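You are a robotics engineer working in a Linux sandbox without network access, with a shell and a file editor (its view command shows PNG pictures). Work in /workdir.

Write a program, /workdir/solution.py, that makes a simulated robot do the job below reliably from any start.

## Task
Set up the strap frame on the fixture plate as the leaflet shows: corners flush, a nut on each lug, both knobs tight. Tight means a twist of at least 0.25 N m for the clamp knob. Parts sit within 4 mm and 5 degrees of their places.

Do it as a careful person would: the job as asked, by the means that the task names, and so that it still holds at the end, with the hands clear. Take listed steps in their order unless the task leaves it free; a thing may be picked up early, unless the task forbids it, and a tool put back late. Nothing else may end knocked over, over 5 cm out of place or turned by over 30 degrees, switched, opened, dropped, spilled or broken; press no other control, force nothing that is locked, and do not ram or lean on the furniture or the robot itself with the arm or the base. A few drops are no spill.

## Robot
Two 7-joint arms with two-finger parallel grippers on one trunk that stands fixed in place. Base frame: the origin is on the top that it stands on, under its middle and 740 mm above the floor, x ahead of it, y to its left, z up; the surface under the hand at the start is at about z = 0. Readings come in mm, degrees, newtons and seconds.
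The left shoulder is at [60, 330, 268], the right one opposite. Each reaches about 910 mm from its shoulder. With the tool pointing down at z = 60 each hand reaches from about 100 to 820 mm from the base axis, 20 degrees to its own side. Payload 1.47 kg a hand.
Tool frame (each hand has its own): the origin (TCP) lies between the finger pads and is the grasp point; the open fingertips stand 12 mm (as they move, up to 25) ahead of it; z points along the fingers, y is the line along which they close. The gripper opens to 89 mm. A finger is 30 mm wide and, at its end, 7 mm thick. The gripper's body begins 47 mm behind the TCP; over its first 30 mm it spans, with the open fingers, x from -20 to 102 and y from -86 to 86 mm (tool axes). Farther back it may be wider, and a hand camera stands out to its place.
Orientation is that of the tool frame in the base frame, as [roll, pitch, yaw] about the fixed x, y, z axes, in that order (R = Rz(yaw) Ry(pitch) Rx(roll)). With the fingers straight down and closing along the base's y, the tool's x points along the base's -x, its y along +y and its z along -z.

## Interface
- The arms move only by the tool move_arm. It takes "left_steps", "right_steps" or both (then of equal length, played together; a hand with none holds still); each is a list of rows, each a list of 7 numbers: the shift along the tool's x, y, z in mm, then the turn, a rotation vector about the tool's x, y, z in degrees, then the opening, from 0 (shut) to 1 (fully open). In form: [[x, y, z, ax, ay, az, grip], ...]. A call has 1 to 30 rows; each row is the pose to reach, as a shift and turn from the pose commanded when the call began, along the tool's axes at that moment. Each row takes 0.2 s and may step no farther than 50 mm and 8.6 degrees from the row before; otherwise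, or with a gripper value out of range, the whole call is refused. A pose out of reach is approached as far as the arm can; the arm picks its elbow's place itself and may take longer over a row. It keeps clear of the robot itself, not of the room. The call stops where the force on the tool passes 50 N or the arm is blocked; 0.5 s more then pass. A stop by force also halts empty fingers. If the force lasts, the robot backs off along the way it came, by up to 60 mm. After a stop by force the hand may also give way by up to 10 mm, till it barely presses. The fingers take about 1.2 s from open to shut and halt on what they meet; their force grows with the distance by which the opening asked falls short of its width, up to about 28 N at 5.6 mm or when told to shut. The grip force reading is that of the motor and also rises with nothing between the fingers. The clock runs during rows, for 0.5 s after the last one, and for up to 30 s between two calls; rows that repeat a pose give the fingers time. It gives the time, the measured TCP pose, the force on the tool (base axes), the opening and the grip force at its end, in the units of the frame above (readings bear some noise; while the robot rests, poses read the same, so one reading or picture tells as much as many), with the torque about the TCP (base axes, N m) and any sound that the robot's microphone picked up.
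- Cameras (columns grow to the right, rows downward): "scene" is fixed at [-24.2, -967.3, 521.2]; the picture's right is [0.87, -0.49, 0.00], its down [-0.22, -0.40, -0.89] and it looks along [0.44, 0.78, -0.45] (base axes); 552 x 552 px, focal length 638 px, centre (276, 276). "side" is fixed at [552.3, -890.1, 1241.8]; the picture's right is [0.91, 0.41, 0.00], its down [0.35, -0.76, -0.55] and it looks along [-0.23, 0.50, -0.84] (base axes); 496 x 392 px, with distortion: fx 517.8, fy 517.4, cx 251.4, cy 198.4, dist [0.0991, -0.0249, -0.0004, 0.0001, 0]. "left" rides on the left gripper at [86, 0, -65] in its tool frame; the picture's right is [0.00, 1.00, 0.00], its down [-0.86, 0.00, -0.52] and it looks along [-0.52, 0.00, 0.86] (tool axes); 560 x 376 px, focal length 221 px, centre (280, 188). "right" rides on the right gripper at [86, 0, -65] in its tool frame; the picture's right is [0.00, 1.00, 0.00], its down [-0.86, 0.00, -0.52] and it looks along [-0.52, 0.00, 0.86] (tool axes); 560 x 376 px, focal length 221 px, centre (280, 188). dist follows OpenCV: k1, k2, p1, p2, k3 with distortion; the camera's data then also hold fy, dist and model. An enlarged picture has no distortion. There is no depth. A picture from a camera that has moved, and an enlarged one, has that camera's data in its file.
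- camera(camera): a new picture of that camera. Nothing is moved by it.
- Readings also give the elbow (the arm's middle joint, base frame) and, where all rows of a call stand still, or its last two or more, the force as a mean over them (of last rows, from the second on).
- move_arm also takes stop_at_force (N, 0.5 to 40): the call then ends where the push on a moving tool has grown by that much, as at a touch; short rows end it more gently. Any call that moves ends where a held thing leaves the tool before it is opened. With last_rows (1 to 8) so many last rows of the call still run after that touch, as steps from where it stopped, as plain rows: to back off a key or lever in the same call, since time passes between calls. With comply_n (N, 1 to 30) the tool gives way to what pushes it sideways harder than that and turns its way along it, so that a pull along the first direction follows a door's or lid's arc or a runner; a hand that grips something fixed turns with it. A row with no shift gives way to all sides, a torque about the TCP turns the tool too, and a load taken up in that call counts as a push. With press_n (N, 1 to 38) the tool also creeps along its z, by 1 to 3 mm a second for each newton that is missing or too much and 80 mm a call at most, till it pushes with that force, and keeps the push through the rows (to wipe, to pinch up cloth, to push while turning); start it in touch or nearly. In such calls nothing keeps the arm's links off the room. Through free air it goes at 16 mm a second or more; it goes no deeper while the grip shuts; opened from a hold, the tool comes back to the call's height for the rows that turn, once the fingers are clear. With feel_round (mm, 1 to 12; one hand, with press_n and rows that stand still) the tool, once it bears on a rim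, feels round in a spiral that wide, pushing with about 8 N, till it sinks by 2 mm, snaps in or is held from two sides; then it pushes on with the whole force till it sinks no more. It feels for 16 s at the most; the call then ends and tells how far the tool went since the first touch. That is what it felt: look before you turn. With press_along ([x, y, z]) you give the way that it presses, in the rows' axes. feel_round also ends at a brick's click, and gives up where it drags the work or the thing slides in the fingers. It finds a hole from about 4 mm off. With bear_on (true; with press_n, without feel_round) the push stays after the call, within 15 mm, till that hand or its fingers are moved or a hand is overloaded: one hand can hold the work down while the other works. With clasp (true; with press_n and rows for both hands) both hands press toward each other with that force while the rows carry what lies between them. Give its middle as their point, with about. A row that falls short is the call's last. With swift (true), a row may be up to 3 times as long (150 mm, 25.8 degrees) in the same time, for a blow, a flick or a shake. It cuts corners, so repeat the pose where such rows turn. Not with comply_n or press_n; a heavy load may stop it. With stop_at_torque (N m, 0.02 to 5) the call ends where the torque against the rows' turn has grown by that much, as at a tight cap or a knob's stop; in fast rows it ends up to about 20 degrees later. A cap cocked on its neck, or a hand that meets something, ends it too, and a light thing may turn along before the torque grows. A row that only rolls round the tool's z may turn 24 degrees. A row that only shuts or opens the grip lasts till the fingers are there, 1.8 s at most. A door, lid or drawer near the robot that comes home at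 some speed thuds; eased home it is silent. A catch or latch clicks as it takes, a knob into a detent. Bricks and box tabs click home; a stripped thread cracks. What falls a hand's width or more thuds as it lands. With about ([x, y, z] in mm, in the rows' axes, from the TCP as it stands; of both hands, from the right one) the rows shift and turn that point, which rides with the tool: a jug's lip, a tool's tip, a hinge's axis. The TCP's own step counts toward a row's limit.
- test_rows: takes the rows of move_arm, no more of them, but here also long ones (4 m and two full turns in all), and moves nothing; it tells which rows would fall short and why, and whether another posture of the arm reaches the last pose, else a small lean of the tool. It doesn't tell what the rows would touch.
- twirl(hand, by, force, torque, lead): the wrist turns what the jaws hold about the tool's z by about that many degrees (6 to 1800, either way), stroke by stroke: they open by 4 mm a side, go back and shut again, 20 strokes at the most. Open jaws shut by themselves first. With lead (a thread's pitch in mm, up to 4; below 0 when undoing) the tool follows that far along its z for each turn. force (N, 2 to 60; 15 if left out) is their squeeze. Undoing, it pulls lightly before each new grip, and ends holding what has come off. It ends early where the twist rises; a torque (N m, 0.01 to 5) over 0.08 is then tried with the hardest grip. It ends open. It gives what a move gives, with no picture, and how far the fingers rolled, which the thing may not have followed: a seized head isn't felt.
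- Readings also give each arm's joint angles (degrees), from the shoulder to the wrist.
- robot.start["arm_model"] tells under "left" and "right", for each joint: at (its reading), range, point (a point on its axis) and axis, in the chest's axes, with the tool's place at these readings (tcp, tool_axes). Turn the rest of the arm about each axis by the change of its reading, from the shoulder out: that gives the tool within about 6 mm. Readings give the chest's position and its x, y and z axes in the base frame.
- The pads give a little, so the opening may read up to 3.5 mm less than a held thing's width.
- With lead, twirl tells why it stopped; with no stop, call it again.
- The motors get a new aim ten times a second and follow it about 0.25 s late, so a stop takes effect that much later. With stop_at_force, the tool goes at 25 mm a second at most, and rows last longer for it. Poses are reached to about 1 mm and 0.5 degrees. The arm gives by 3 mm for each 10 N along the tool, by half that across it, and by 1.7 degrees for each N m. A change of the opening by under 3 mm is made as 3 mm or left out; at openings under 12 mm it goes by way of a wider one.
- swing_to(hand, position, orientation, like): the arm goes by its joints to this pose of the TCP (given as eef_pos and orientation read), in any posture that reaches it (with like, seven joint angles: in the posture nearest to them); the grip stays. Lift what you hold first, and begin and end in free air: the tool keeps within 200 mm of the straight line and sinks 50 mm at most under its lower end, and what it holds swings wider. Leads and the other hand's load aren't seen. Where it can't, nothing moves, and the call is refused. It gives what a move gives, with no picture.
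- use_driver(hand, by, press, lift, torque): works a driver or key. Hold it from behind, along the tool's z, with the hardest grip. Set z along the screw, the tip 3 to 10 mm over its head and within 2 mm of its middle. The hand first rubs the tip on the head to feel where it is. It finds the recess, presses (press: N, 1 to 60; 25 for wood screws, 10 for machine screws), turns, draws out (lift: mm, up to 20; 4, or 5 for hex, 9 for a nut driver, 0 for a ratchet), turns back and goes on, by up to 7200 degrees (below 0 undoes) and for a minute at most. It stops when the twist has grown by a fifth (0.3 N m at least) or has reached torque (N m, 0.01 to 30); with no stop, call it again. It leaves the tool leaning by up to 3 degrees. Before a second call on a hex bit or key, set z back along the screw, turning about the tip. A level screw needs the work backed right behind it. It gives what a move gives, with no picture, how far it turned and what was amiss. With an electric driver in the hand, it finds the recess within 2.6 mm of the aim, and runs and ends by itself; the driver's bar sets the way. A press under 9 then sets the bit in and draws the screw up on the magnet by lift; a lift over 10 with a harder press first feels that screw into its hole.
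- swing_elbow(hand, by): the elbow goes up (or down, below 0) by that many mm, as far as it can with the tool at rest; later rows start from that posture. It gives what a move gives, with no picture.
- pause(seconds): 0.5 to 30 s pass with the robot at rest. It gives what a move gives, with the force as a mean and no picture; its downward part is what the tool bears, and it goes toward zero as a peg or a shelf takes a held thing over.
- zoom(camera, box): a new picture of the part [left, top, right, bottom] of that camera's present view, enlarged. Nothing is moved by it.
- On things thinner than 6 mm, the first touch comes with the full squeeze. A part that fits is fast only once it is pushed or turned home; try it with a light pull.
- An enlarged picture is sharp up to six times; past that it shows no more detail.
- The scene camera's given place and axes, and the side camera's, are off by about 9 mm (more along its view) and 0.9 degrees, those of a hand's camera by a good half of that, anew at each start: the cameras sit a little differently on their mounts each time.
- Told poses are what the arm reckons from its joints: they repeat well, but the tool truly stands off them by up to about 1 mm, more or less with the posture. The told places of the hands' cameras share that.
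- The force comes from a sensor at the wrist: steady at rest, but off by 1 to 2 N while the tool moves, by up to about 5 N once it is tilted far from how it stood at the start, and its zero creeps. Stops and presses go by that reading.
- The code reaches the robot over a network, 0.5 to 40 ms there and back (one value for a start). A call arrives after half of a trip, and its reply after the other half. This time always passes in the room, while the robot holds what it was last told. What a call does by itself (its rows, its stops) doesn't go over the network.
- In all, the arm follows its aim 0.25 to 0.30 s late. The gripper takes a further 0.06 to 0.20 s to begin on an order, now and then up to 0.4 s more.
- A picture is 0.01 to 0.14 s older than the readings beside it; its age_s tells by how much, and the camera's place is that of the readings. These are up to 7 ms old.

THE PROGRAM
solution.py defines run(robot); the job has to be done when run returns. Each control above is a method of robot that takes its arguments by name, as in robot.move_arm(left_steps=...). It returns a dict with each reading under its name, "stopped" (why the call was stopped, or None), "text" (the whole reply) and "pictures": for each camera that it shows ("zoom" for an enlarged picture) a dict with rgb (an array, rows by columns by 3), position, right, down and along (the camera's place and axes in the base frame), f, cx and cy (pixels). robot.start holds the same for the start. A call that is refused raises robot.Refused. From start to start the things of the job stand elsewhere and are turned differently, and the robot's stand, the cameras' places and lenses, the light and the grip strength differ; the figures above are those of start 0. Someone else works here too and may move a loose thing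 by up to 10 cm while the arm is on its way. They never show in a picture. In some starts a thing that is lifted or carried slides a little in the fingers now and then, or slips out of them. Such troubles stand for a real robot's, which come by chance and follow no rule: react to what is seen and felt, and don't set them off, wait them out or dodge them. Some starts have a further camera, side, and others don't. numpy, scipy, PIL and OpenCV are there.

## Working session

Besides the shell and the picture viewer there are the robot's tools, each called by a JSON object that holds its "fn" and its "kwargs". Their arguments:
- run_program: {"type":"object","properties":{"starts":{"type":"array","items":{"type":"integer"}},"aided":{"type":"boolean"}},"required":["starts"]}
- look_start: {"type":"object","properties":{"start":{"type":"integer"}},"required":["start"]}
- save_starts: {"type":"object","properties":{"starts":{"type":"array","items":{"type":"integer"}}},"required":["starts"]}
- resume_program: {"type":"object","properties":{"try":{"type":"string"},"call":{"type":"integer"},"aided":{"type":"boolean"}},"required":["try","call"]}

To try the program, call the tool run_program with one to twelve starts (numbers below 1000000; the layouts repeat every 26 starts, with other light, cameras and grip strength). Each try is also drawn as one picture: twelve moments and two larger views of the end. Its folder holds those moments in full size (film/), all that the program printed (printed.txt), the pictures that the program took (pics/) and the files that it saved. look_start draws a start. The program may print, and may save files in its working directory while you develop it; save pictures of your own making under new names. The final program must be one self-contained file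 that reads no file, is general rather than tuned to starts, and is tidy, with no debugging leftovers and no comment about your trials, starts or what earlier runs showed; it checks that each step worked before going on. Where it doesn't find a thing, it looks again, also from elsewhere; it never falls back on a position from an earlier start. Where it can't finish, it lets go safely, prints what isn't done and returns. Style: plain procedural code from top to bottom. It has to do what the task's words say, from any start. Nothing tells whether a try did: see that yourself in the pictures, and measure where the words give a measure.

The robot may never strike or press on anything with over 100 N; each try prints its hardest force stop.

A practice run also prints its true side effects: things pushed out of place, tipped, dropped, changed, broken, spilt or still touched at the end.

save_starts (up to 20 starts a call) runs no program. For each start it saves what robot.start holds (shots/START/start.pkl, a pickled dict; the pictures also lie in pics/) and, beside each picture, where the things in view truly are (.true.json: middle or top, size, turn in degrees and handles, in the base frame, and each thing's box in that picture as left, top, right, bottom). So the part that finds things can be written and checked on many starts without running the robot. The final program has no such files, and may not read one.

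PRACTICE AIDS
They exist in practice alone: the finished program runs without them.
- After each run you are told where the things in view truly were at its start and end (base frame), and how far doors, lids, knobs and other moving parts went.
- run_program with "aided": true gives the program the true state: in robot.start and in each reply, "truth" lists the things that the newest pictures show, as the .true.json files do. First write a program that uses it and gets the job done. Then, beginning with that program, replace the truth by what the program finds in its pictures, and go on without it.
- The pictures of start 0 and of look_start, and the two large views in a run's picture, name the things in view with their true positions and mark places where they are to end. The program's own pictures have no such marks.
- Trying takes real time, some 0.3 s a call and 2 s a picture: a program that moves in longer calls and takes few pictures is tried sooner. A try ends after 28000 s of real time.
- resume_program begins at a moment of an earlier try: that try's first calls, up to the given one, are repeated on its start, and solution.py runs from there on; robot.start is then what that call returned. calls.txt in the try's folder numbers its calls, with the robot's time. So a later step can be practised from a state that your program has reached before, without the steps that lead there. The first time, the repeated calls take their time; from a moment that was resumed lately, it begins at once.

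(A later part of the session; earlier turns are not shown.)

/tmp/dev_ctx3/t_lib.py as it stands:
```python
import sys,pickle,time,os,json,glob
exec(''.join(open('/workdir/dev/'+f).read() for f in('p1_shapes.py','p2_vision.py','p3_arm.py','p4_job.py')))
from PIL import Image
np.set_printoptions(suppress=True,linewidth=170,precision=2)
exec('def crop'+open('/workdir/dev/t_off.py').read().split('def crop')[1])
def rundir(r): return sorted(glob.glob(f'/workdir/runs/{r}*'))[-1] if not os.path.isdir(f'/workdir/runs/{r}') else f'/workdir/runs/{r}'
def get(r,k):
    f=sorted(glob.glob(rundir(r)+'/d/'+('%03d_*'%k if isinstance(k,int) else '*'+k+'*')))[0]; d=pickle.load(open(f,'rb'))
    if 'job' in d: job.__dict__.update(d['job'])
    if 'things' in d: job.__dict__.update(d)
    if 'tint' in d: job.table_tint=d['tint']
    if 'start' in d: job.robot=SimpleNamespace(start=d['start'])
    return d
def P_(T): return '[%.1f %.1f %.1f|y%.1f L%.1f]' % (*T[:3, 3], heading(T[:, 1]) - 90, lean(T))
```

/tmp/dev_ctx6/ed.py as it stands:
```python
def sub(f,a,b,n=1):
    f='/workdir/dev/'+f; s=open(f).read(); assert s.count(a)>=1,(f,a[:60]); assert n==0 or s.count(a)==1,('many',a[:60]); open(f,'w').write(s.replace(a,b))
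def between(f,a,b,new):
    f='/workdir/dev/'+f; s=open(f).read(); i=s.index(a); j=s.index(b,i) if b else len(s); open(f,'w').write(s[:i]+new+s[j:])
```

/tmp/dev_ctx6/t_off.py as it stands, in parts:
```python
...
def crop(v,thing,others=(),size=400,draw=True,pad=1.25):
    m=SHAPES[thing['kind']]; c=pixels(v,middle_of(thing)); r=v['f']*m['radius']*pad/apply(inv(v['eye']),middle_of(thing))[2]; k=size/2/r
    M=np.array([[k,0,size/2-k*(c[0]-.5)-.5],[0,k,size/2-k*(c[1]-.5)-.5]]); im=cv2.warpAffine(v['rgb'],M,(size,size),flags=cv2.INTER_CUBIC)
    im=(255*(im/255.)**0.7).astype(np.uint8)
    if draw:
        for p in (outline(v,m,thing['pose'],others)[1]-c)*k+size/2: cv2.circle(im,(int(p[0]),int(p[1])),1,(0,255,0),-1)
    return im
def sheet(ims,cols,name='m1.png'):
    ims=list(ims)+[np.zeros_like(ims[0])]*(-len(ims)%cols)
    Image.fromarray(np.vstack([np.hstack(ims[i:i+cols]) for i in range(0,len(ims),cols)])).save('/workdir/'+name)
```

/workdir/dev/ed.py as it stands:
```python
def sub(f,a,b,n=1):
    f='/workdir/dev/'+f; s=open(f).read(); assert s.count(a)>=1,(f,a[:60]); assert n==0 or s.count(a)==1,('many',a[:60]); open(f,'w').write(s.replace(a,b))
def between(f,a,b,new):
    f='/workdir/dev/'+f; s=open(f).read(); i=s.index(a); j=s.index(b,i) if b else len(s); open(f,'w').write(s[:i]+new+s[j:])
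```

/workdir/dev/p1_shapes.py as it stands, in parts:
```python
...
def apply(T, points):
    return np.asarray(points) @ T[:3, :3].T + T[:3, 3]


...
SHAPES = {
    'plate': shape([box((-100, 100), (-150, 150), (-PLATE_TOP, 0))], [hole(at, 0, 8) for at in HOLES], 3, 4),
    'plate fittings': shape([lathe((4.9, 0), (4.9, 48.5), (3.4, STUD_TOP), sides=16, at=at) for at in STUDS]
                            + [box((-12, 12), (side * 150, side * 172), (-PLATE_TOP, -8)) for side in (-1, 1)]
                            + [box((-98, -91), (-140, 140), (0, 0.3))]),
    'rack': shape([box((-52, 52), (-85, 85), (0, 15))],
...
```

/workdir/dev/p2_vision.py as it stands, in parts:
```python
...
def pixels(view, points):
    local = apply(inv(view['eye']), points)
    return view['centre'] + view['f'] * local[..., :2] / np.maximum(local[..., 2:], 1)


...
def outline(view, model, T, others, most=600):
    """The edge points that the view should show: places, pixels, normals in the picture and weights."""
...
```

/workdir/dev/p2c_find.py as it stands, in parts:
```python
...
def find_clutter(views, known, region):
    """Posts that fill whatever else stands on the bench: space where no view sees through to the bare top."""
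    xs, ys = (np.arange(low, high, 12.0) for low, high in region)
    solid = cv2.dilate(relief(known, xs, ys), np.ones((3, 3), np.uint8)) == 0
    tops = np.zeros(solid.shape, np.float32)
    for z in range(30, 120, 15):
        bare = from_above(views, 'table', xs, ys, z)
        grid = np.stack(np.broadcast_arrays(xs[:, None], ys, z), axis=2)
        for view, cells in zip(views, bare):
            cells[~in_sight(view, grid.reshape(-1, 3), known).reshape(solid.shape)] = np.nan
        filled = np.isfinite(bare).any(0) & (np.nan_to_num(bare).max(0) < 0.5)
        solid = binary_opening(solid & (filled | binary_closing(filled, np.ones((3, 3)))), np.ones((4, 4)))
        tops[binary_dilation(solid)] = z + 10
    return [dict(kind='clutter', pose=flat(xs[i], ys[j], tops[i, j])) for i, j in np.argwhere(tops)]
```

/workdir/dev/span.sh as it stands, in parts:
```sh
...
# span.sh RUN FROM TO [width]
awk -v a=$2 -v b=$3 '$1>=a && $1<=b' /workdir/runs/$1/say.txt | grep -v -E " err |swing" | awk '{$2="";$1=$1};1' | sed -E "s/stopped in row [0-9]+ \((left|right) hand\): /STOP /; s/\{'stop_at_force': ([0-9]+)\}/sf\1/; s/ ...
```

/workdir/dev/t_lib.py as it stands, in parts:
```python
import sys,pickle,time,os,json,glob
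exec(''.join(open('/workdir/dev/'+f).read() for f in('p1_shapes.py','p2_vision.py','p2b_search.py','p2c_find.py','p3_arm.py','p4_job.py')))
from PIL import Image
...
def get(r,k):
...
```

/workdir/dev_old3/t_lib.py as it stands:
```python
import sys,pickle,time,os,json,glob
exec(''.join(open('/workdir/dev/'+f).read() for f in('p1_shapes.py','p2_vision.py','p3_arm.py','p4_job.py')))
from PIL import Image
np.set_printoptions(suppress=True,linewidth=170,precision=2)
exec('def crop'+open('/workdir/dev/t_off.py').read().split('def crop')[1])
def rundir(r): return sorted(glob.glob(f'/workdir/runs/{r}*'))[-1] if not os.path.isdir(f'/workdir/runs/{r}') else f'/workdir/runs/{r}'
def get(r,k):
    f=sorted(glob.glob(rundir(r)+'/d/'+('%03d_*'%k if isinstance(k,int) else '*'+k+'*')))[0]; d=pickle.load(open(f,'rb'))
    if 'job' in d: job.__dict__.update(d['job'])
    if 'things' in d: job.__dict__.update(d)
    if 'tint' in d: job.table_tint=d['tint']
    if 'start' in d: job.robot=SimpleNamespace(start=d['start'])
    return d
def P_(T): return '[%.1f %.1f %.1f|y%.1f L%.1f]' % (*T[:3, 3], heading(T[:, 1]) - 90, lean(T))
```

```bash
cd /workdir; PYTHONPATH=$PYTHONPATH:/workdir/dev python - <<'E'
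from ed import *
sub('p2c_find.py','tops[binary_dilation(solid)] = z + 10','tops[binary_dilation(solid)] = z + 15')
E
cat dev/t_seat.py; for r in 020_start3 020_start10 020_start12 022_start28 022_start33 019_start8 017_start5 017_start6; do echo == $r; awk '/STEP 1[67] /{p=1} /STEP 18/{p=0} p' runs/$r/say.txt | grep -E "STEP|plan |check_hold|stop_at_force|feel_round|misfit|TROUBLE|sight" | awk '{$2="";$1=$1};1' | sed -E "s/stopped in row [0-9]+ \((left|right) hand\): /STOP /; s/\{'stop_at_force': ([0-9]+)\}/sf\1/; s/the force on the tool changed.*/touch/" | cut -c1-190 | head -34; done
```

```text
import sys,re,glob
for f in sorted(sum([glob.glob(f'/workdir/runs/{p}*/say.txt') for p in sys.argv[2:]],[])):
    L=open(f).read().split('\n'); kind=None
    for i,l in enumerate(L):
        m=re.search(r'plan (.*?) \[.*tool \[\S+ \S+ ([\d.]+)\|(\S+) (\S+)\]',l)
        if m: kind,z,ev=m.group(1),float(m.group(2)),[]
        if kind==sys.argv[1]:
            m=re.search(r'move_ \w \[ *(\S+) +(\S+) +([\d.]+) *\] F \[(.*?)\].*(stop_at_force\': [678]|feel_round)(.*)',l)
            if m and ('stopped' in l or float(m.group(3))-z<4): ev.append(('FR' if 'feel' in m.group(5) else 'S' if 'stopped' in l else '')+'%.1f'%(float(m.group(3))-z))
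            if 'misfit' in l or 'TROUBLE' in l: print(f.split('/')[3],' '.join(ev),'|',l[11:70]); kind=None
== 020_start3
1805  STEP 16 washer [ 0. 50.] 341
1805  plan washer [410.4 -471.7 15.0|y0.9 L0.0] 0s right cost 1.2 w28 pick [410.4 -471.7 37.9|y-269.1 L0.0] -> [330.6 -69.8 53.0|y-134.9 L0.0] tool [330.6 -69.8 75.9|y-134.9 L0.0] open 42/42
1817  fit 342 sight washer share 0.53 d [ 0.2 -0.4 0. ] [0. 0. 1.3]
1817  fit 343 sight washer share 0.53 d [-0. 0. 0.] [0. 0. 4.5]
1819  fit 344 sight washer share 0.60 d [-0.5 0. 0. ] [ 0. 0. -2.3]
1821  move_ r [ 409.8 -472.1 37.4] F [ 1. 0.1 -0.1] w 41.7 0.0 t1968 sf4
1830  fit 346 check_hold washer share 0.63 d [-1.8 -1. 0.5] [0. 0.1 0. ]
1830  fit 347 check_hold washer share 0.73 d [-2. 0. 2.] [-0. -2.8 -0. ]
1832  fit 348 check_hold washer share 0.53 d [ 0. -0.2 0.2] [-0. 0.1 0. ]
1832  fit 349 check_hold washer share 0.64 d [-2.7 0.1 2.6] [ 0. -3.4 0. ]
1833  move_ r [332.1 -68.6 97.5] F [ 1.3 0.2 -0.3] w 28.1 28.2 t1979 sf6
1834  move_ r [331.7 -68.8 87.5] F [ 1.1 0. -0.7] w 28.1 28.1 t1981 sf7 STOP touch
1835  move_ r [331.8 -69.6 78.6] F [1. 0.2 0.7] w 28.1 28.1 t1989 {'press_n': 14, 'feel_round': 4, 'press_along': [0.003892448421842037, 0.0003845289560493082, 0.9999923504621242]} STOP it s
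1839  misfit washer 0.85 [0.3 0. 0.1] 0.0
1839  STEP 17 washer [ 0. -50.] 352
1839  plan washer [410.5 -521.7 15.0|y0.7 L0.0] 0s right cost 1.4 w28 pick [410.5 -521.7 37.9|y-269.3 L0.0] -> [330.7 -169.8 53.0|y-149.9 L0.0] tool [330.7 -169.8 75.9|y-149.9 L0.0] open 42/
1846  fit 353 sight washer share 0.55 d [ 0.2 -0.2 0. ] [ 0. 0. -0.6]
1846  fit 354 sight washer share 0.55 d [-0. -0. 0.] [0. 0. 6.8]
1848  fit 355 sight washer share 0.61 d [-0.1 -0.1 0. ] [ 0. 0. -0.1]
1850  move_ r [ 410.6 -521.8 37.6] F [1.4 0.6 0. ] w 41.7 0.0 t2004 sf4
1857  fit 357 check_hold washer share 0.66 d [-2.1 -0.8 0.2] [ 0. 0.2 -0. ]
1857  fit 358 check_hold washer share 0.69 d [-1.7 -0.1 1.6] [-0. -2. -0.]
1859  fit 359 check_hold washer share 0.63 d [ 0.3 0.2 -0.1] [ 0.1 0. -0. ]
1859  fit 360 check_hold washer share 0.68 d [-1.8 -0. 1.7] [-0. -2.3 -0. ]
1860  move_ r [ 332. -169.1 97.1] F [ 1.4 0.3 -0.4] w 28.1 27.6 t2014 sf6
1861  move_ r [ 331.8 -169.2 78.6] F [1.1 0.2 0.5] w 28.1 27.4 t2016 sf7 STOP touch
1865  misfit washer 0.74 [ 0.3 0.2 -0. ] 0.0
== 020_start10
1659  STEP 16 washer [ 0. 50.] 312
1659  plan washer [410.4 -170.2 15.0|y-1.3 L0.0] 1s right cost 1.8 w28 pick [410.4 -170.2 37.9|y-91.3 L0.0] -> [330.5 230.8 53.0|y-120.0 L0.0] tool [330.5 230.8 76.0|y-120.0 L0.0] open 42/42
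1671  fit 313 sight washer share 0.70 d [-0. -0.6 0. ] [0. 0. 2.1]
1671  fit 314 sight washer share 0.70 d [-0. 0. 0.] [0. 0. 1.4]
1673  fit 315 sight washer share 0.68 d [-0.5 0. 0. ] [ 0. 0. -1.2]
1675  move_ r [ 409.7 -170.6 38.4] F [ 0.3 0.4 -0.7] w 42.0 0.0 t1818 sf4
1682  fit 317 check_hold washer share 0.65 d [-1.4 -0.9 0.6] [ 0.1 0.1 -0. ]
1682  fit 318 check_hold washer share 0.77 d [-1.8 0.1 2. ] [-0. -2.6 -0. ]
1684  fit 319 check_hold washer share 0.76 d [ 0.1 -0.1 -0. ] [-0.1 -0.1 -0. ]
1684  fit 320 check_hold washer share 0.76 d [-0.3 0. 0.3] [-0. -0.4 -0. ]
1685  move_ r [331.6 232.5 100.1] F [ 0.6 0.6 -0.6] w 27.6 23.8 t1829 sf6
1686  move_ r [332.1 233.9 87.9] F [ 0.7 0.7 -0.8] w 27.2 23.7 t1832 sf7 STOP touch
1687  move_ r [331.2 231.5 84.2] F [ 0.3 1.1 -0.1] w 26.8 23.4 t1841 {'press_n': 14, 'feel_round': 4, 'press_along': [-0.04527917588136678, 0.00035319189741698327, 0.9989743097232221]} STOP 
1691  misfit washer 0.59 [0. 0. 7.7] 0.0
1691  STEP 16 washer [ 0. 50.] 323
1729  plan washer [330.3 229.6 63.5|y1.0 L30.2] 2s left cost 2.3 w28 pick [330.9 230.7 86.1|y61.3 L0.2] -> [330.5 230.8 53.0|y-180.0 L0.0] tool [340.8 230.8 73.2|y-180.0 L30.0] open 42/42 ho
1734  fit 325 sight washer share 0.70 d [0.6 0.5 0. ] [-0. 0. 0.6]
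1734  fit 326 sight washer share 0.69 d [ 0. -0.1 0. ] [-0. -0. -0.9]
1736  fit 327 sight washer share 0.70 d [-0.4 0.2 0. ] [-0. -0. 0.1]
1738  move_ l [330.8 231.3 86. ] F [ 0. -0.5 0.9] w 42.0 0.0 t1894 sf4
1745  fit 329 check_hold washer share 0.41 d [0.2 0.1 0. ] [-0.1 -0.2 0.1]
1745  fit 330 check_hold washer share 0.29 d [-0.7 0. -2.9] [-0. 14.4 0. ]
1747  fit 331 check_hold washer share 0.43 d [-0. -0.1 -0.1] [ 0.1 -0.3 -0. ]
1747  fit 332 check_hold washer share 0.62 d [-2.8 0.2 2.6] [ 0. -3.1 -0. ]
1748  move_ l [343.3 230.1 94.8] F [ 0.1 -0.3 0.7] w 26.8 24.1 t1904 sf6
1749  move_ l [343.5 230.1 87.9] F [ 0.4 -0.2 0.6] w 26.8 23.8 t1906 sf7 STOP touch
1750  move_ l [339.7 229.7 71. ] F [0.1 0.1 2. ] w 26.8 23.5 t1913 {'press_n': 14, 'feel_round': 4, 'press_along': [0.44418545318269886, 0.0009328881464791366, 0.8959343797960803]} STOP it s
1754  misfit washer 0.77 [ 0.1 -0.1 0.3] 0.0
1754  STEP 17 washer [ 0. -50.] 335
1754  plan washer [410.5 -220.2 15.0|y0.5 L0.0] 0s right cost 1.5 w28 pick [410.5 -220.2 37.9|y-89.5 L0.0] -> [330.5 130.8 53.0|y-120.0 L0.0] tool [330.5 130.8 76.0|y-120.0 L0.0] open 42/42 
1766  fit 336 sight washer share 0.70 d [-0.1 -0.8 0. ] [ 0. 0. -0.7]
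1766  fit 337 sight washer share 0.70 d [-0. -0. 0.] [ 0. 0. -0.1]
1768  fit 338 sight washer share 0.66 d [-1. 0.2 0. ] [ 0. 0. -4.3]
1770  move_ r [ 409.5 -221.4 37.2] F [ 1. 0.4 -0.1] w 41.6 0.1 t1938 sf4
== 020_start12
909  STEP 16 washer [ 0. 50.] 237
909  plan washer [410.5 -319.9 15.0|y0.5 L0.0] 0s right cost 1.5 w28 pick [410.5 -319.9 37.9|y-89.5 L0.0] -> [330.9 130.8 53.0|y-120.0 L0.0] tool [330.9 130.8 76.0|y-120.0 L0.0] open 42/42 h
923  fit 238 sight washer share 0.71 d [ 0.4 -0.5 0. ] [0. 0. 3.7]
923  fit 239 sight washer share 0.71 d [ 0. -0. 0.] [0. 0. 3.9]
925  fit 240 sight washer share 0.68 d [ 0.3 -0.4 0. ] [0. 0. 2.8]
927  move_ r [ 411.6 -320.4 38.2] F [ 0.3 -0.4 0. ] w 41.6 0.0 t1062 sf4
934  fit 242 check_hold washer share 0.62 d [-2.2 -1.1 0.4] [0.1 0.1 0. ]
934  fit 243 check_hold washer share 0.73 d [-2.3 0. 2.5] [ 0. -2.9 -0. ]
936  fit 244 check_hold washer share 0.59 d [0.5 0. 0.2] [0. 0. 0.]
936  fit 245 check_hold washer share 0.74 d [-2.3 0. 2.6] [-0. -3.3 -0. ]
937  move_ r [333.1 132.8 100.5] F [ 0.3 -0.2 -0.2] w 27.9 27.5 t1071 sf6
938  move_ r [332.9 133.9 100.6] F [ 0.4 -0.2 -0.2] w 27.9 28.0 t1072 sf6
939  move_ r [332.9 133.7 100.6] F [ 0.3 -0.2 -0.2] w 27.9 27.6 t1073 sf6
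940  move_ r [333.2 134.2 89.7] F [ 0.2 -0.4 0. ] w 27.9 27.6 t1075 sf7 STOP touch
941  move_ r [331.8 131.2 83.5] F [0.5 0.3 0.2] w 27.9 28.1 t1083 {'press_n': 14, 'feel_round': 4, 'press_along': [-0.056888750168810544, -0.000495612950964847, 0.9983804006850462]} STOP it 
945  misfit washer 0.57 [0.2 0.1 7.9] 0.0
945  STEP 16 washer [ 0. 50.] 248
983  plan washer [331.7 131.6 69.3|y-104.7 L30.7] 0s None 250
983  plan washer [331.7 131.6 69.3|y-104.7 L30.7] 8s left cost 10.4 w28 pick [323.0 121.8 84.2|y48.5 L35.3] -> [167.0 -125.0 12.0|y0.0 L59.0] tool [181.9 -125.0 25.0|y0.0 L55.0] open 42/42 h
988  fit 251 sight washer share 0.60 d [-1.3 -2.2 0. ] [ 0. -0. 12.3]
988  fit 252 sight washer share 0.26 d [17.4 33.5 0. ] [-0. 0. 30.2]
990  fit 253 sight washer share 0.45 d [-1.2 -3. 0. ] [ 0. -0. -5.8]
992  move_ l [323.5 118.6 84.2] F [ 0.1 0.5 -0.6] w 42.0 0.1 t1143 sf4
998  fit 254 check_hold washer share 0.29 d [-1.3 -0.6 -0.1] [ 0. -0.1 -0. ]
998  fit 255 check_hold washer share 0.57 d [-0.2 -0.2 4.4] [ 0. -5.1 -0.1]
1000  move_ l [ 186.3 -124.7 25.8] F [0.7 0.5 0.7] w 27.5 27.8 t1154 sf3 STOP touch
1002  STEP 16 washer [ 0. 50.] 256
1002  plan washer [410.9 -270.2 15.0|y-0.2 L0.0] 0s right cost 1.5 w28 pick [410.9 -270.2 37.9|y-90.2 L0.0] -> [330.9 130.8 53.0|y-120.0 L0.0] tool [330.9 130.8 76.0|y-120.0 L0.0] open 42/42
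1016  fit 257 sight washer share 0.69 d [-0.1 -0.1 0. ] [0. 0. 0.7]
1016  fit 258 sight washer share 0.69 d [0. 0. 0.] [0. 0. 0.1]
1018  fit 259 sight washer share 0.70 d [ 0.1 -0.3 0. ] [ 0. 0. -0.2]
1020  move_ r [ 411.5 -270.5 38. ] F [ 0.3 -0.2 -0.3] w 42.0 0.0 t1182 sf4
1027  fit 261 check_hold washer share 0.68 d [-1.9 -0.7 0.8] [-0. 0.1 0. ]
1027  fit 262 check_hold washer share 0.73 d [-1.1 -0. 1.2] [ 0. -1.7 -0. ]
== 022_start28
946  STEP 16 washer [ 0. 50.] 225
946  plan washer [409.4 -521.5 15.0|y1.7 L0.0] 0s right cost 1.2 w28 pick [409.4 -521.5 37.9|y-268.3 L0.0] -> [330.2 -70.0 53.3|y-135.0 L0.0] tool [330.2 -70.0 76.3|y-135.0 L0.0] open 42/42 
958  fit 226 sight washer share 0.55 d [-0.1 -0.6 0. ] [ 0. 0. -0.3]
958  fit 227 sight washer share 0.55 d [-0. 0. 0.] [0. 0. 6.]
960  fit 228 sight washer share 0.65 d [-0.1 0.2 0. ] [ 0. 0. -1.]
962  move_ r [ 409.4 -521.7 37.9] F [0.6 0.6 1.2] w 41.7 0.0 t1169 sf4
971  fit 230 check_hold washer share 0.59 d [-2.1 -0.5 0.8] [-0. 0.2 0. ]
971  fit 231 check_hold washer share 0.69 d [-1.4 -0.1 1.7] [ 0. -2.3 0. ]
973  fit 232 check_hold washer share 0.65 d [-0.7 -0.1 -0.2] [ 0.1 -0.1 0. ]
973  fit 233 check_hold washer share 0.77 d [-1.4 0. 1.7] [ 0. -2.6 -0. ]
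974  move_ r [331.4 -70. 98. ] F [0.4 0.7 1. ] w 28.0 28.2 t1182 sf6
975  move_ r [331.4 -70.3 88.4] F [0.6 0.6 0.8] w 28.0 28.0 t1184 sf7 STOP touch
976  move_ r [331.8 -69.8 82.1] F [0.6 0.6 1.5] w 27.2 28.1 t1186 {'press_n': 14, 'feel_round': 4, 'press_along': [0.0016895004899507076, 0.001954613866938833, 0.9999966625307937]} STOP it s
980  misfit washer 0.59 [0.1 0.2 8.2] 0.0
980  STEP 16 washer [ 0. 50.] 236
1009  plan washer [329.5 -70.9 64.9|y-48.8 L33.6] 8s left cost 2.6 w28 pick [331.2 -69.0 87.4|y48.0 L3.6] -> [330.2 -70.0 53.3|y-180.0 L0.0] tool [340.5 -70.0 73.5|y-180.0 L30.0] open 42/42 
1025  fit 238 sight washer share 0.68 d [0.6 0.6 0. ] [ 0. -0. 2.5]
1025  fit 239 sight washer share 0.68 d [ 0. -0. 0.] [-0. -0. 0.1]
1027  fit 240 sight washer share 0.62 d [ 0.5 -0.1 0. ] [0. 0. 0.4]
1029  move_ l [332. -68.3 87.7] F [-0.2 0.4 0.2] w 41.7 0.0 t1266 sf4
1036  fit 242 check_hold washer share 0.63 d [-0.6 0.2 -0.3] [ 0.1 -0.7 -0. ]
1036  fit 243 check_hold washer share 0.42 d [-2.2 -0. -0.8] [-0. 9.3 0. ]
1038  fit 244 check_hold washer share 0.62 d [-0. -0. 0.5] [ 0. -0.1 -0. ]
1038  fit 245 check_hold washer share 0.72 d [-3.2 -0. 3.8] [ 0. -2.3 -0. ]
1039  move_ l [341.1 -69.8 93.3] F [-0.2 0.3 0.1] w 26.9 28.3 t1276 sf6
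1040  move_ l [341.7 -70.1 74.9] F [-0.7 1.7 5.5] w 26.9 27.7 t1279 sf7
1044  misfit washer 0.77 [-0.1 -0.2 0.4] 0.0
1044  STEP 17 washer [ 0. -50.] 248
1044  plan washer [409.6 -471.7 15.0|y-1.4 L0.0] 0s right cost 1.6 w28 pick [409.6 -471.7 37.9|y88.6 L0.0] -> [330.1 -170.0 53.3|y-150.0 L0.0] tool [330.1 -170.0 76.3|y-150.0 L0.0] open 42/4
1056  fit 249 sight washer share 0.57 d [-0.1 -0.4 0. ] [0. 0. 1.4]
1056  fit 250 sight washer share 0.57 d [0. 0. 0.] [ 0. 0. -0.2]
1058  fit 251 sight washer share 0.67 d [-0.4 0.3 0. ] [0. 0. 0.4]
1060  move_ r [ 408.9 -472.3 37.8] F [0.4 0.9 0.9] w 41.7 0.0 t1303 sf4
1067  fit 253 check_hold washer share 0.62 d [-2.4 -0.5 1. ] [-0. 0.2 -0. ]
== 022_start33
1252  STEP 16 washer [ 0. 50.] 239
1252  plan washer [411.1 -371.2 15.0|y1.3 L0.0] 0s right cost 1.3 w28 pick [411.1 -371.2 37.9|y-268.7 L0.0] -> [331.0 30.3 53.0|y-120.0 L0.0] tool [331.0 30.3 76.0|y-120.0 L0.0] open 42/42 h
1266  fit 240 sight washer share 0.57 d [ 0.2 -0.3 0. ] [ 0. 0. -0.5]
1266  fit 241 sight washer share 0.57 d [ 0. -0. 0.] [ 0. 0. -0.3]
1268  fit 242 sight washer share 0.63 d [-0.1 0.3 0. ] [0. 0. 0.6]
1270  move_ r [ 411.2 -371.6 37.6] F [0.5 0.5 0.7] w 42.5 0.0 t1428 sf4
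1277  fit 244 check_hold washer share 0.64 d [0.2 0. 0.7] [0. 0.1 0. ]
1277  fit 245 check_hold washer share 0.71 d [-0.9 -0.1 1. ] [ 0. -1.7 -0. ]
1279  fit 246 check_hold washer share 0.57 d [0.4 0.2 0. ] [-0.1 -0. 0. ]
1279  fit 247 check_hold washer share 0.66 d [-1. -0. 1.1] [ 0. -2. -0.]
1280  move_ r [330.7 30. 97.9] F [0.5 0.6 0.5] w 28.1 27.9 t1438 sf6
1281  move_ r [330.9 29.9 87.6] F [0.4 0.7 0.1] w 28.1 27.9 t1440 sf7 STOP touch
1282  move_ r [330.9 28.6 77.9] F [0.2 0.5 1.4] w 28.1 28.3 t1449 {'press_n': 14, 'feel_round': 4, 'press_along': [0.0014262354215179103, 6.634582124756633e-05, 0.9999989807248578]} STOP it 
1286  misfit washer 0.70 [ 0. -0.2 0.3] 0.0
1286  STEP 17 washer [ 0. -50.] 250
1286  plan washer [411.1 -421.4 15.0|y1.2 L0.0] 0s right cost 1.0 w28 pick [411.1 -421.4 37.9|y-268.8 L0.0] -> [331.0 -69.7 53.0|y-135.0 L0.0] tool [331.0 -69.7 76.0|y-135.0 L0.0] open 42/42
1291  fit 251 sight washer share 0.56 d [ 0.3 -0. 0. ] [ 0. 0. -0.7]
1291  fit 252 sight washer share 0.54 d [-0. -0. 0.] [0. 0. 7.5]
1293  fit 253 sight washer share 0.60 d [0.1 0.1 0. ] [ 0. 0. -0.]
1295  move_ r [ 411.1 -421.1 37.5] F [0.4 0.6 0. ] w 41.9 0.1 t1462 sf4
1300  TROUBLE the washer has slipped out of the fingers
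1361  STEP 17 washer [ 0. -50.] 256
1361  plan washer [418.0 -421.6 15.0|y-0.3 L0.0] 0s right cost 1.3 w28 pick [418.0 -421.6 40.1|y-195.3 L0.0] -> [331.0 -69.7 53.0|y-135.0 L0.0] tool [331.0 -69.7 78.2|y-135.0 L0.0] open 42/4
1366  fit 257 sight washer share 0.76 d [-0.1 0. 0. ] [0. 0. 0.6]
1366  fit 258 sight washer share 0.76 d [-0. -0. 0.] [0. 0. 0.8]
1368  fit 259 sight washer share 0.68 d [-0. -0.1 0. ] [0. 0. 0.5]
1370  move_ r [ 417.7 -422.1 40.1] F [0.4 0.6 0.6] w 41.9 0.1 t1526 sf4
1377  fit 261 check_hold washer share 0.63 d [ 0.6 0.3 -0.1] [-0. -0.3 0. ]
1377  fit 262 check_hold washer share 0.70 d [-1.8 -0.1 1.7] [-0. -2.1 0. ]
1379  fit 263 check_hold washer share 0.61 d [-0.3 -0.4 0.6] [-0. 0.1 0. ]
1379  fit 264 check_hold washer share 0.60 d [ 0.2 0. -0.2] [-0. 0.6 0. ]
1380  move_ r [331.6 -70.7 97.1] F [0.5 0.6 0.3] w 27.2 27.6 t1535 sf6
1381  move_ r [331.1 -68.9 97.4] F [0.3 0.7 0.4] w 27.2 28.1 t1536 sf6
1382  move_ r [331.4 -70.6 97.1] F [0.5 0.5 0.4] w 27.2 28.1 t1537 sf6
== 019_start8
1080  STEP 16 washer [ 0. 50.] 279
1080  plan washer [410.9 -173.0 15.0|y0.5 L0.0] 0s right cost 1.8 w28 pick [410.9 -173.0 37.9|y-89.5 L0.0] -> [331.2 229.0 53.1|y-120.0 L0.0] tool [331.2 229.0 76.0|y-120.0 L0.0] open 42/42 
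1092  fit 280 sight washer share 0.68 d [-0. -0.6 0. ] [0. 0. 0.6]
1092  fit 281 sight washer share 0.68 d [ 0. -0. 0.] [0. 0. 0.2]
1094  fit 282 sight washer share 0.68 d [-0.2 0.3 0. ] [ 0. 0. -0.3]
1096  move_ r [ 410. -174.2 38.2] F [-0.2 1.2 0. ] w 42.0 0.1 t1232 sf4
1102  TROUBLE the washer has slipped out of the fingers
1162  STEP 16 washer [ 0. 50.] 303
1162  plan washer [411.0 -223.1 15.0|y-0.3 L0.0] 0s right cost 1.8 w28 pick [411.0 -223.1 37.9|y-90.3 L0.0] -> [331.2 229.0 53.1|y-120.0 L0.0] tool [331.2 229.0 76.0|y-120.0 L0.0] open 42/42
1174  fit 304 sight washer share 0.68 d [ 0.1 -0.5 0. ] [ 0. 0. -0.5]
1174  fit 305 sight washer share 0.68 d [0. 0. 0.] [ 0. 0. -0.3]
1176  fit 306 sight washer share 0.67 d [-0.5 0.2 0. ] [0. 0. 0.7]
1178  move_ r [ 410.3 -223.8 37.3] F [-0.1 1.1 -0.1] w 42.0 0.1 t1310 sf4
1185  fit 308 check_hold washer share 0.61 d [-0.6 0.7 0.4] [0. 0. 0.]
1185  fit 309 check_hold washer share 0.69 d [-1.5 0. 1.6] [-0. -2.1 -0. ]
1187  fit 310 check_hold washer share 0.58 d [0. 0.5 0.2] [-0.1 0. -0. ]
1187  fit 311 check_hold washer share 0.70 d [-2.1 0.1 2.1] [-0. -2.7 -0. ]
1188  move_ r [329.4 229.6 97.9] F [ 0.2 1.2 -0.8] w 28.1 27.9 t1320 sf6
1189  move_ r [330.5 229.7 97.7] F [ 0.2 1. -0.5] w 28.1 28.4 t1321 sf6
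1190  move_ r [330.3 229.7 97.8] F [ 0.1 1.1 -0.5] w 28.1 28.0 t1322 sf6
1191  move_ r [329.8 228.9 87.1] F [0. 0.7 0. ] w 28.1 27.9 t1324 sf7 STOP touch
1192  move_ r [330.5 228.1 77.8] F [-0.2 0.6 0.4] w 28.1 28.1 t1333 {'press_n': 14, 'feel_round': 4, 'press_along': [0.002127032414305194, 0.0007631263017988306, 0.9999974466824184]} STOP it
1196  misfit washer 0.71 [ 0.4 -0. 0.5] 0.0
1196  STEP 17 washer [ 0. -50.] 314
1196  plan washer [138.4 167.2 0.0|y-2.6 L0.0] 0s right cost 1.8 w28 pick [138.4 167.2 25.1|y-122.6 L0.0] -> [331.2 129.0 53.1|y-120.0 L0.0] tool [331.2 129.0 78.2|y-120.0 L0.0] open 42/42 h
1201  fit 315 sight washer share 0.52 d [-0. 0.1 0. ] [ 0. 0. -0.2]
1201  fit 316 sight washer share 0.52 d [-0. 0. 0.] [ 0. 0. -0.3]
1203  fit 317 sight washer share 0.62 d [0.5 0. 0. ] [ 0. 0. -0.6]
1205  move_ r [138.3 167.5 24.8] F [0. 1. 0.] w 41.5 0.1 t1344 sf4
1212  fit 319 check_hold washer share 0.59 d [-0.1 0.8 0.1] [-0.1 -0.2 -0. ]
1212  fit 320 check_hold washer share 0.67 d [-2.7 0. 2.5] [ 0. -2.2 0. ]
1214  fit 321 check_hold washer share 0.54 d [ 0.2 -0.1 0.2] [-0. -0.2 -0. ]
1214  fit 322 check_hold washer share 0.60 d [-2.3 -0. 2.1] [-0. -2.2 -0. ]
1215  move_ r [330.2 128.6 97.8] F [-0.2 1.1 -0.8] w 28.1 28.2 t1356 sf6
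== 017_start5
784  STEP 16 washer [ 0. 50.] 250
784  plan washer [409.7 -173.4 15.0|y0.6 L0.0] 0s right cost 1.7 w28 pick [409.7 -173.4 37.9|y-89.4 L0.0] -> [330.3 229.0 53.3|y-120.0 L0.0] tool [330.3 229.0 76.3|y-120.0 L0.0] open 42/42 h
796  fit 251 sight washer share 0.71 d [0.3 0.7 0. ] [0. 0. 0.3]
796  fit 252 sight washer share 0.70 d [-0. -0. 0.] [ 0. 0. -1.1]
798  fit 253 sight washer share 0.68 d [-0.6 0. 0. ] [ 0. 0. -2.3]
800  move_ r [ 409.9 -173.2 37.9] F [ 0.3 -0.1 0.4] w 41.5 0.0 t967 sf4
807  fit 255 check_hold washer share 0.63 d [-1.6 -0.2 0.3] [0. 0. 0.]
807  fit 256 check_hold washer share 0.76 d [-1.3 -0. 1.4] [ 0. -2.2 0. ]
809  fit 257 check_hold washer share 0.74 d [-0. 0.3 0.2] [-0.1 -0.1 -0. ]
809  fit 258 check_hold washer share 0.74 d [-0.6 -0. 0.6] [-0. -0.8 -0. ]
810  move_ r [331.1 229.4 99.9] F [0.3 0.1 0.1] w 28.1 24.6 t976 sf6
811  move_ r [330.8 230.4 99.8] F [0.3 0. 0.2] w 28.1 25.1 t977 sf6
812  move_ r [330.2 230.7 87.1] F [ 0.2 -0.1 0.1] w 28.1 25.3 t979 sf10 STOP touch
813  move_ r [330.5 229.2 78.3] F [0.8 0.1 0.9] w 28.1 24.7 t991 {'press_n': 14, 'feel_round': 4, 'press_along': [-0.037790570688627685, -8.430650302427224e-05, 0.9992856777015476]} STOP it 
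817  misfit washer 0.72 [-0.3 0. 0.5] 0.0
817  STEP 17 washer [ 0. -50.] 261
817  plan washer [409.7 -223.5 15.0|y1.5 L0.0] 0s right cost 1.3 w28 pick [409.7 -223.5 37.9|y-88.5 L0.0] -> [330.4 129.0 53.3|y-120.0 L0.0] tool [330.4 129.0 76.3|y-120.0 L0.0] open 42/42 h
822  fit 262 sight washer share 0.71 d [ 0.4 -0.1 0. ] [ 0. 0. -0.6]
822  fit 263 sight washer share 0.71 d [-0. -0. 0.] [ 0. 0. -0.3]
824  fit 264 sight washer share 0.68 d [-0. 0.5 0. ] [ 0. 0. -0.9]
826  move_ r [ 410.7 -223.3 37.3] F [0.3 0. 0.5] w 41.5 0.1 t1004 sf4
833  fit 266 check_hold washer share 0.60 d [-1.4 -0. 0.5] [-0. 0.1 0. ]
833  fit 267 check_hold washer share 0.69 d [-1. -0. 1.2] [-0. -2.2 -0. ]
835  fit 268 check_hold washer share 0.57 d [ 0.4 -0.2 -0.2] [-0.1 -0. 0. ]
835  fit 269 check_hold washer share 0.63 d [-1.2 0. 1.4] [-0. -2.3 -0. ]
836  move_ r [331. 129.6 97.2] F [ 0.3 -0.1 0.4] w 28.1 24.5 t1014 sf6
837  move_ r [330.3 129.1 97.2] F [0.3 0.2 0.4] w 28.1 24.5 t1015 sf6
838  move_ r [330.2 129.2 77.8] F [ 0.1 -0.4 2.8] w 28.1 25.1 t1017 sf10
842  misfit washer 0.82 [0.2 0.2 0.1] 0.0
880  STEP 12 nut [ 25. 125.] 287
880  plan nut [355.9 304.3 25.0|y-6.1 L0.1] 1s left cost 2.6 w17 pick [353.9 308.9 50.6|y-246.1 L0.1] -> [355.9 304.3 25.0|y-246.1 L0.1] tool [353.9 308.9 50.6|y-246.1 L0.1] open 31/31 hover
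886  fit 289 sight nut share 0.67 d [0.4 0.1 0. ] [-0. 0. -0.4]
886  fit 290 sight nut share 0.14 d [-21.7 -15.4 0. ] [-0. -0. -0.5]
888  fit 291 sight nut share 0.57 d [ 0.1 0.3 -0. ] [-0. -0. 0.]
== 017_start6
1092  STEP 16 washer [ 0. 50.] 280
1092  plan washer [410.6 -372.7 15.0|y0.1 L0.0] 0s right cost 1.3 w28 pick [410.6 -372.7 37.9|y-269.9 L0.0] -> [331.2 28.8 53.1|y-120.0 L0.0] tool [331.2 28.8 76.1|y-120.0 L0.0] open 42/42 h
1106  fit 281 sight washer share 0.56 d [-0.3 -0.2 0. ] [0. 0. 0.1]
1106  fit 282 sight washer share 0.55 d [0. 0. 0.] [0. 0. 1.7]
1108  fit 283 sight washer share 0.62 d [-0.2 -0.2 0. ] [ 0. 0. -0.]
1110  move_ r [ 410. -372.9 37.4] F [ 0.4 -0.5 -0.5] w 41.6 0.1 t1266 sf4
1117  fit 285 check_hold washer share 0.61 d [-3.1 0.9 0.2] [ 0. -0.1 -0. ]
1117  fit 286 check_hold washer share 0.71 d [-2.2 -0.1 2. ] [ 0. -1.8 -0. ]
1119  fit 287 check_hold washer share 0.56 d [-0.3 0.3 0.3] [-0. -0.1 0. ]
1119  fit 288 check_hold washer share 0.55 d [-3.3 -0.1 5.9] [ 0. 12.5 -0. ]
1120  move_ r [330.5 31.5 97.8] F [ 0.2 -0.6 -0.7] w 28.0 28.0 t1276 sf6
1121  move_ r [331. 31.4 77.7] F [-0.8 -1.8 3.1] w 27.5 27.5 t1278 sf10
1125  misfit washer 0.82 [-0. 0.3 -0.3] 0.0
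1125  STEP 17 washer [ 0. -50.] 291
1125  plan washer [410.6 -422.8 15.0|y3.0 L0.0] 0s right cost 1.0 w28 pick [410.6 -422.8 37.9|y-267.0 L0.0] -> [331.3 -71.2 53.1|y-135.0 L0.0] tool [331.3 -71.2 76.1|y-135.0 L0.0] open 42/42
1130  fit 292 sight washer share 0.57 d [-0.2 -0. 0. ] [0. 0. 0.5]
1130  fit 293 sight washer share 0.58 d [ 0. -0. 0.] [0. 0. 8.6]
1132  fit 294 sight washer share 0.63 d [-0.1 -0. 0. ] [ 0. 0. -2.7]
1134  move_ r [ 410.8 -423. 38.3] F [ 0.3 -0.6 -0.4] w 41.6 0.1 t1290 sf4
1141  fit 296 check_hold washer share 0.62 d [-2.5 1.2 0.1] [ 0. -0.1 0. ]
1141  fit 297 check_hold washer share 0.72 d [-3.2 -0.2 3. ] [ 0. -2.8 -0. ]
1143  fit 298 check_hold washer share 0.63 d [ 0.1 -0. 0. ] [-0. -0.2 0. ]
1143  fit 299 check_hold washer share 0.71 d [-2.4 -0.1 2.2] [ 0. -1.8 0. ]
1144  move_ r [330.9 -69.2 97.3] F [ 0.4 -0.6 -0.7] w 28.0 28.8 t1300 sf6
1145  move_ r [331.2 -69.1 77.7] F [-0.9 -1.8 2.5] w 28.0 28.2 t1302 sf10
1149  misfit washer 0.87 [-0.1 0.2 -0.2] 0.0
1178  STEP 8 short tube [ 0. 91.2] 317
1178  plan short tube [330.4 78.6 18.0|y-0.4 L0.1] 1s left cost 2.0 w25 pick [325.4 78.6 53.8|y-180.4 L0.1] -> [330.4 78.6 18.0|y-180.4 L0.1] tool [325.4 78.6 53.8|y-180.4 L0.1] open 39/39 h
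1193  fit 319 sight short tube share 0.71 d [ 1.8 -7.3 -0. ] [0. 0. 1.5]
1193  fit 320 sight short tube share 0.87 d [ 0. -1.9 -0. ] [ 0. 0. -0.9]
1193  TROUBLE the short tube has been moved
1193  STEP 8 short tube [ 0. 91.2] 321
1193  plan short tube [332.2 69.5 18.0|y0.2 L0.1] 19s left cost 5.2 w25 pick [348.6 69.6 63.1|y-179.8 L6.1] -> [332.2 69.5 18.0|y-179.8 L0.1] tool [348.6 69.6 63.1|y-179.8 L6.1] open 32/32 h
1199  fit 323 sight short tube share 0.78 d [0.5 0.2 0. ] [-0. -0. -0.]
```

```bash
cd /workdir; cat > /tmp/v4.py <<'E'
exec(open('/workdir/dev/t_lib.py').read())
ims=[]
for a in sys.argv[2:]:
    r,k=a.split(':'); e=get(r,int(k)); v=e['views'][0]; T=e[sys.argv[1]]
    c=apply(T,SHAPES[e['kind']]['middle']); uv=pixels(v,c); s=v['f']*SHAPES[e['kind']]['radius']*1.3/norm(v['eye'][:3,3]-c)
    x0,y0=int(uv[0]-s),int(uv[1]-s); n=int(2*s)
    im=np.array(Image.fromarray((255*(v['rgb']/255.)**0.75).astype(np.uint8)).crop((x0,y0,x0+n,y0+n)).resize((480,480),Image.LANCZOS)).copy()
    for p in outline(v,SHAPES[e['kind']],T,())[1][::2]: cv2.circle(im,(int((p[0]-x0)*480/n),int((p[1]-y0)*480/n)),1,(0,255,0),-1)
    ims.append(im)
sheet(ims,4)
E
python /tmp/v4.py T0 020_start12:238 020_start12:240 020_start12:242 020_start3:344 020_start3:346 020_start3:351 019_start8:317 019_start8:319
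```

```text
(no output)
```

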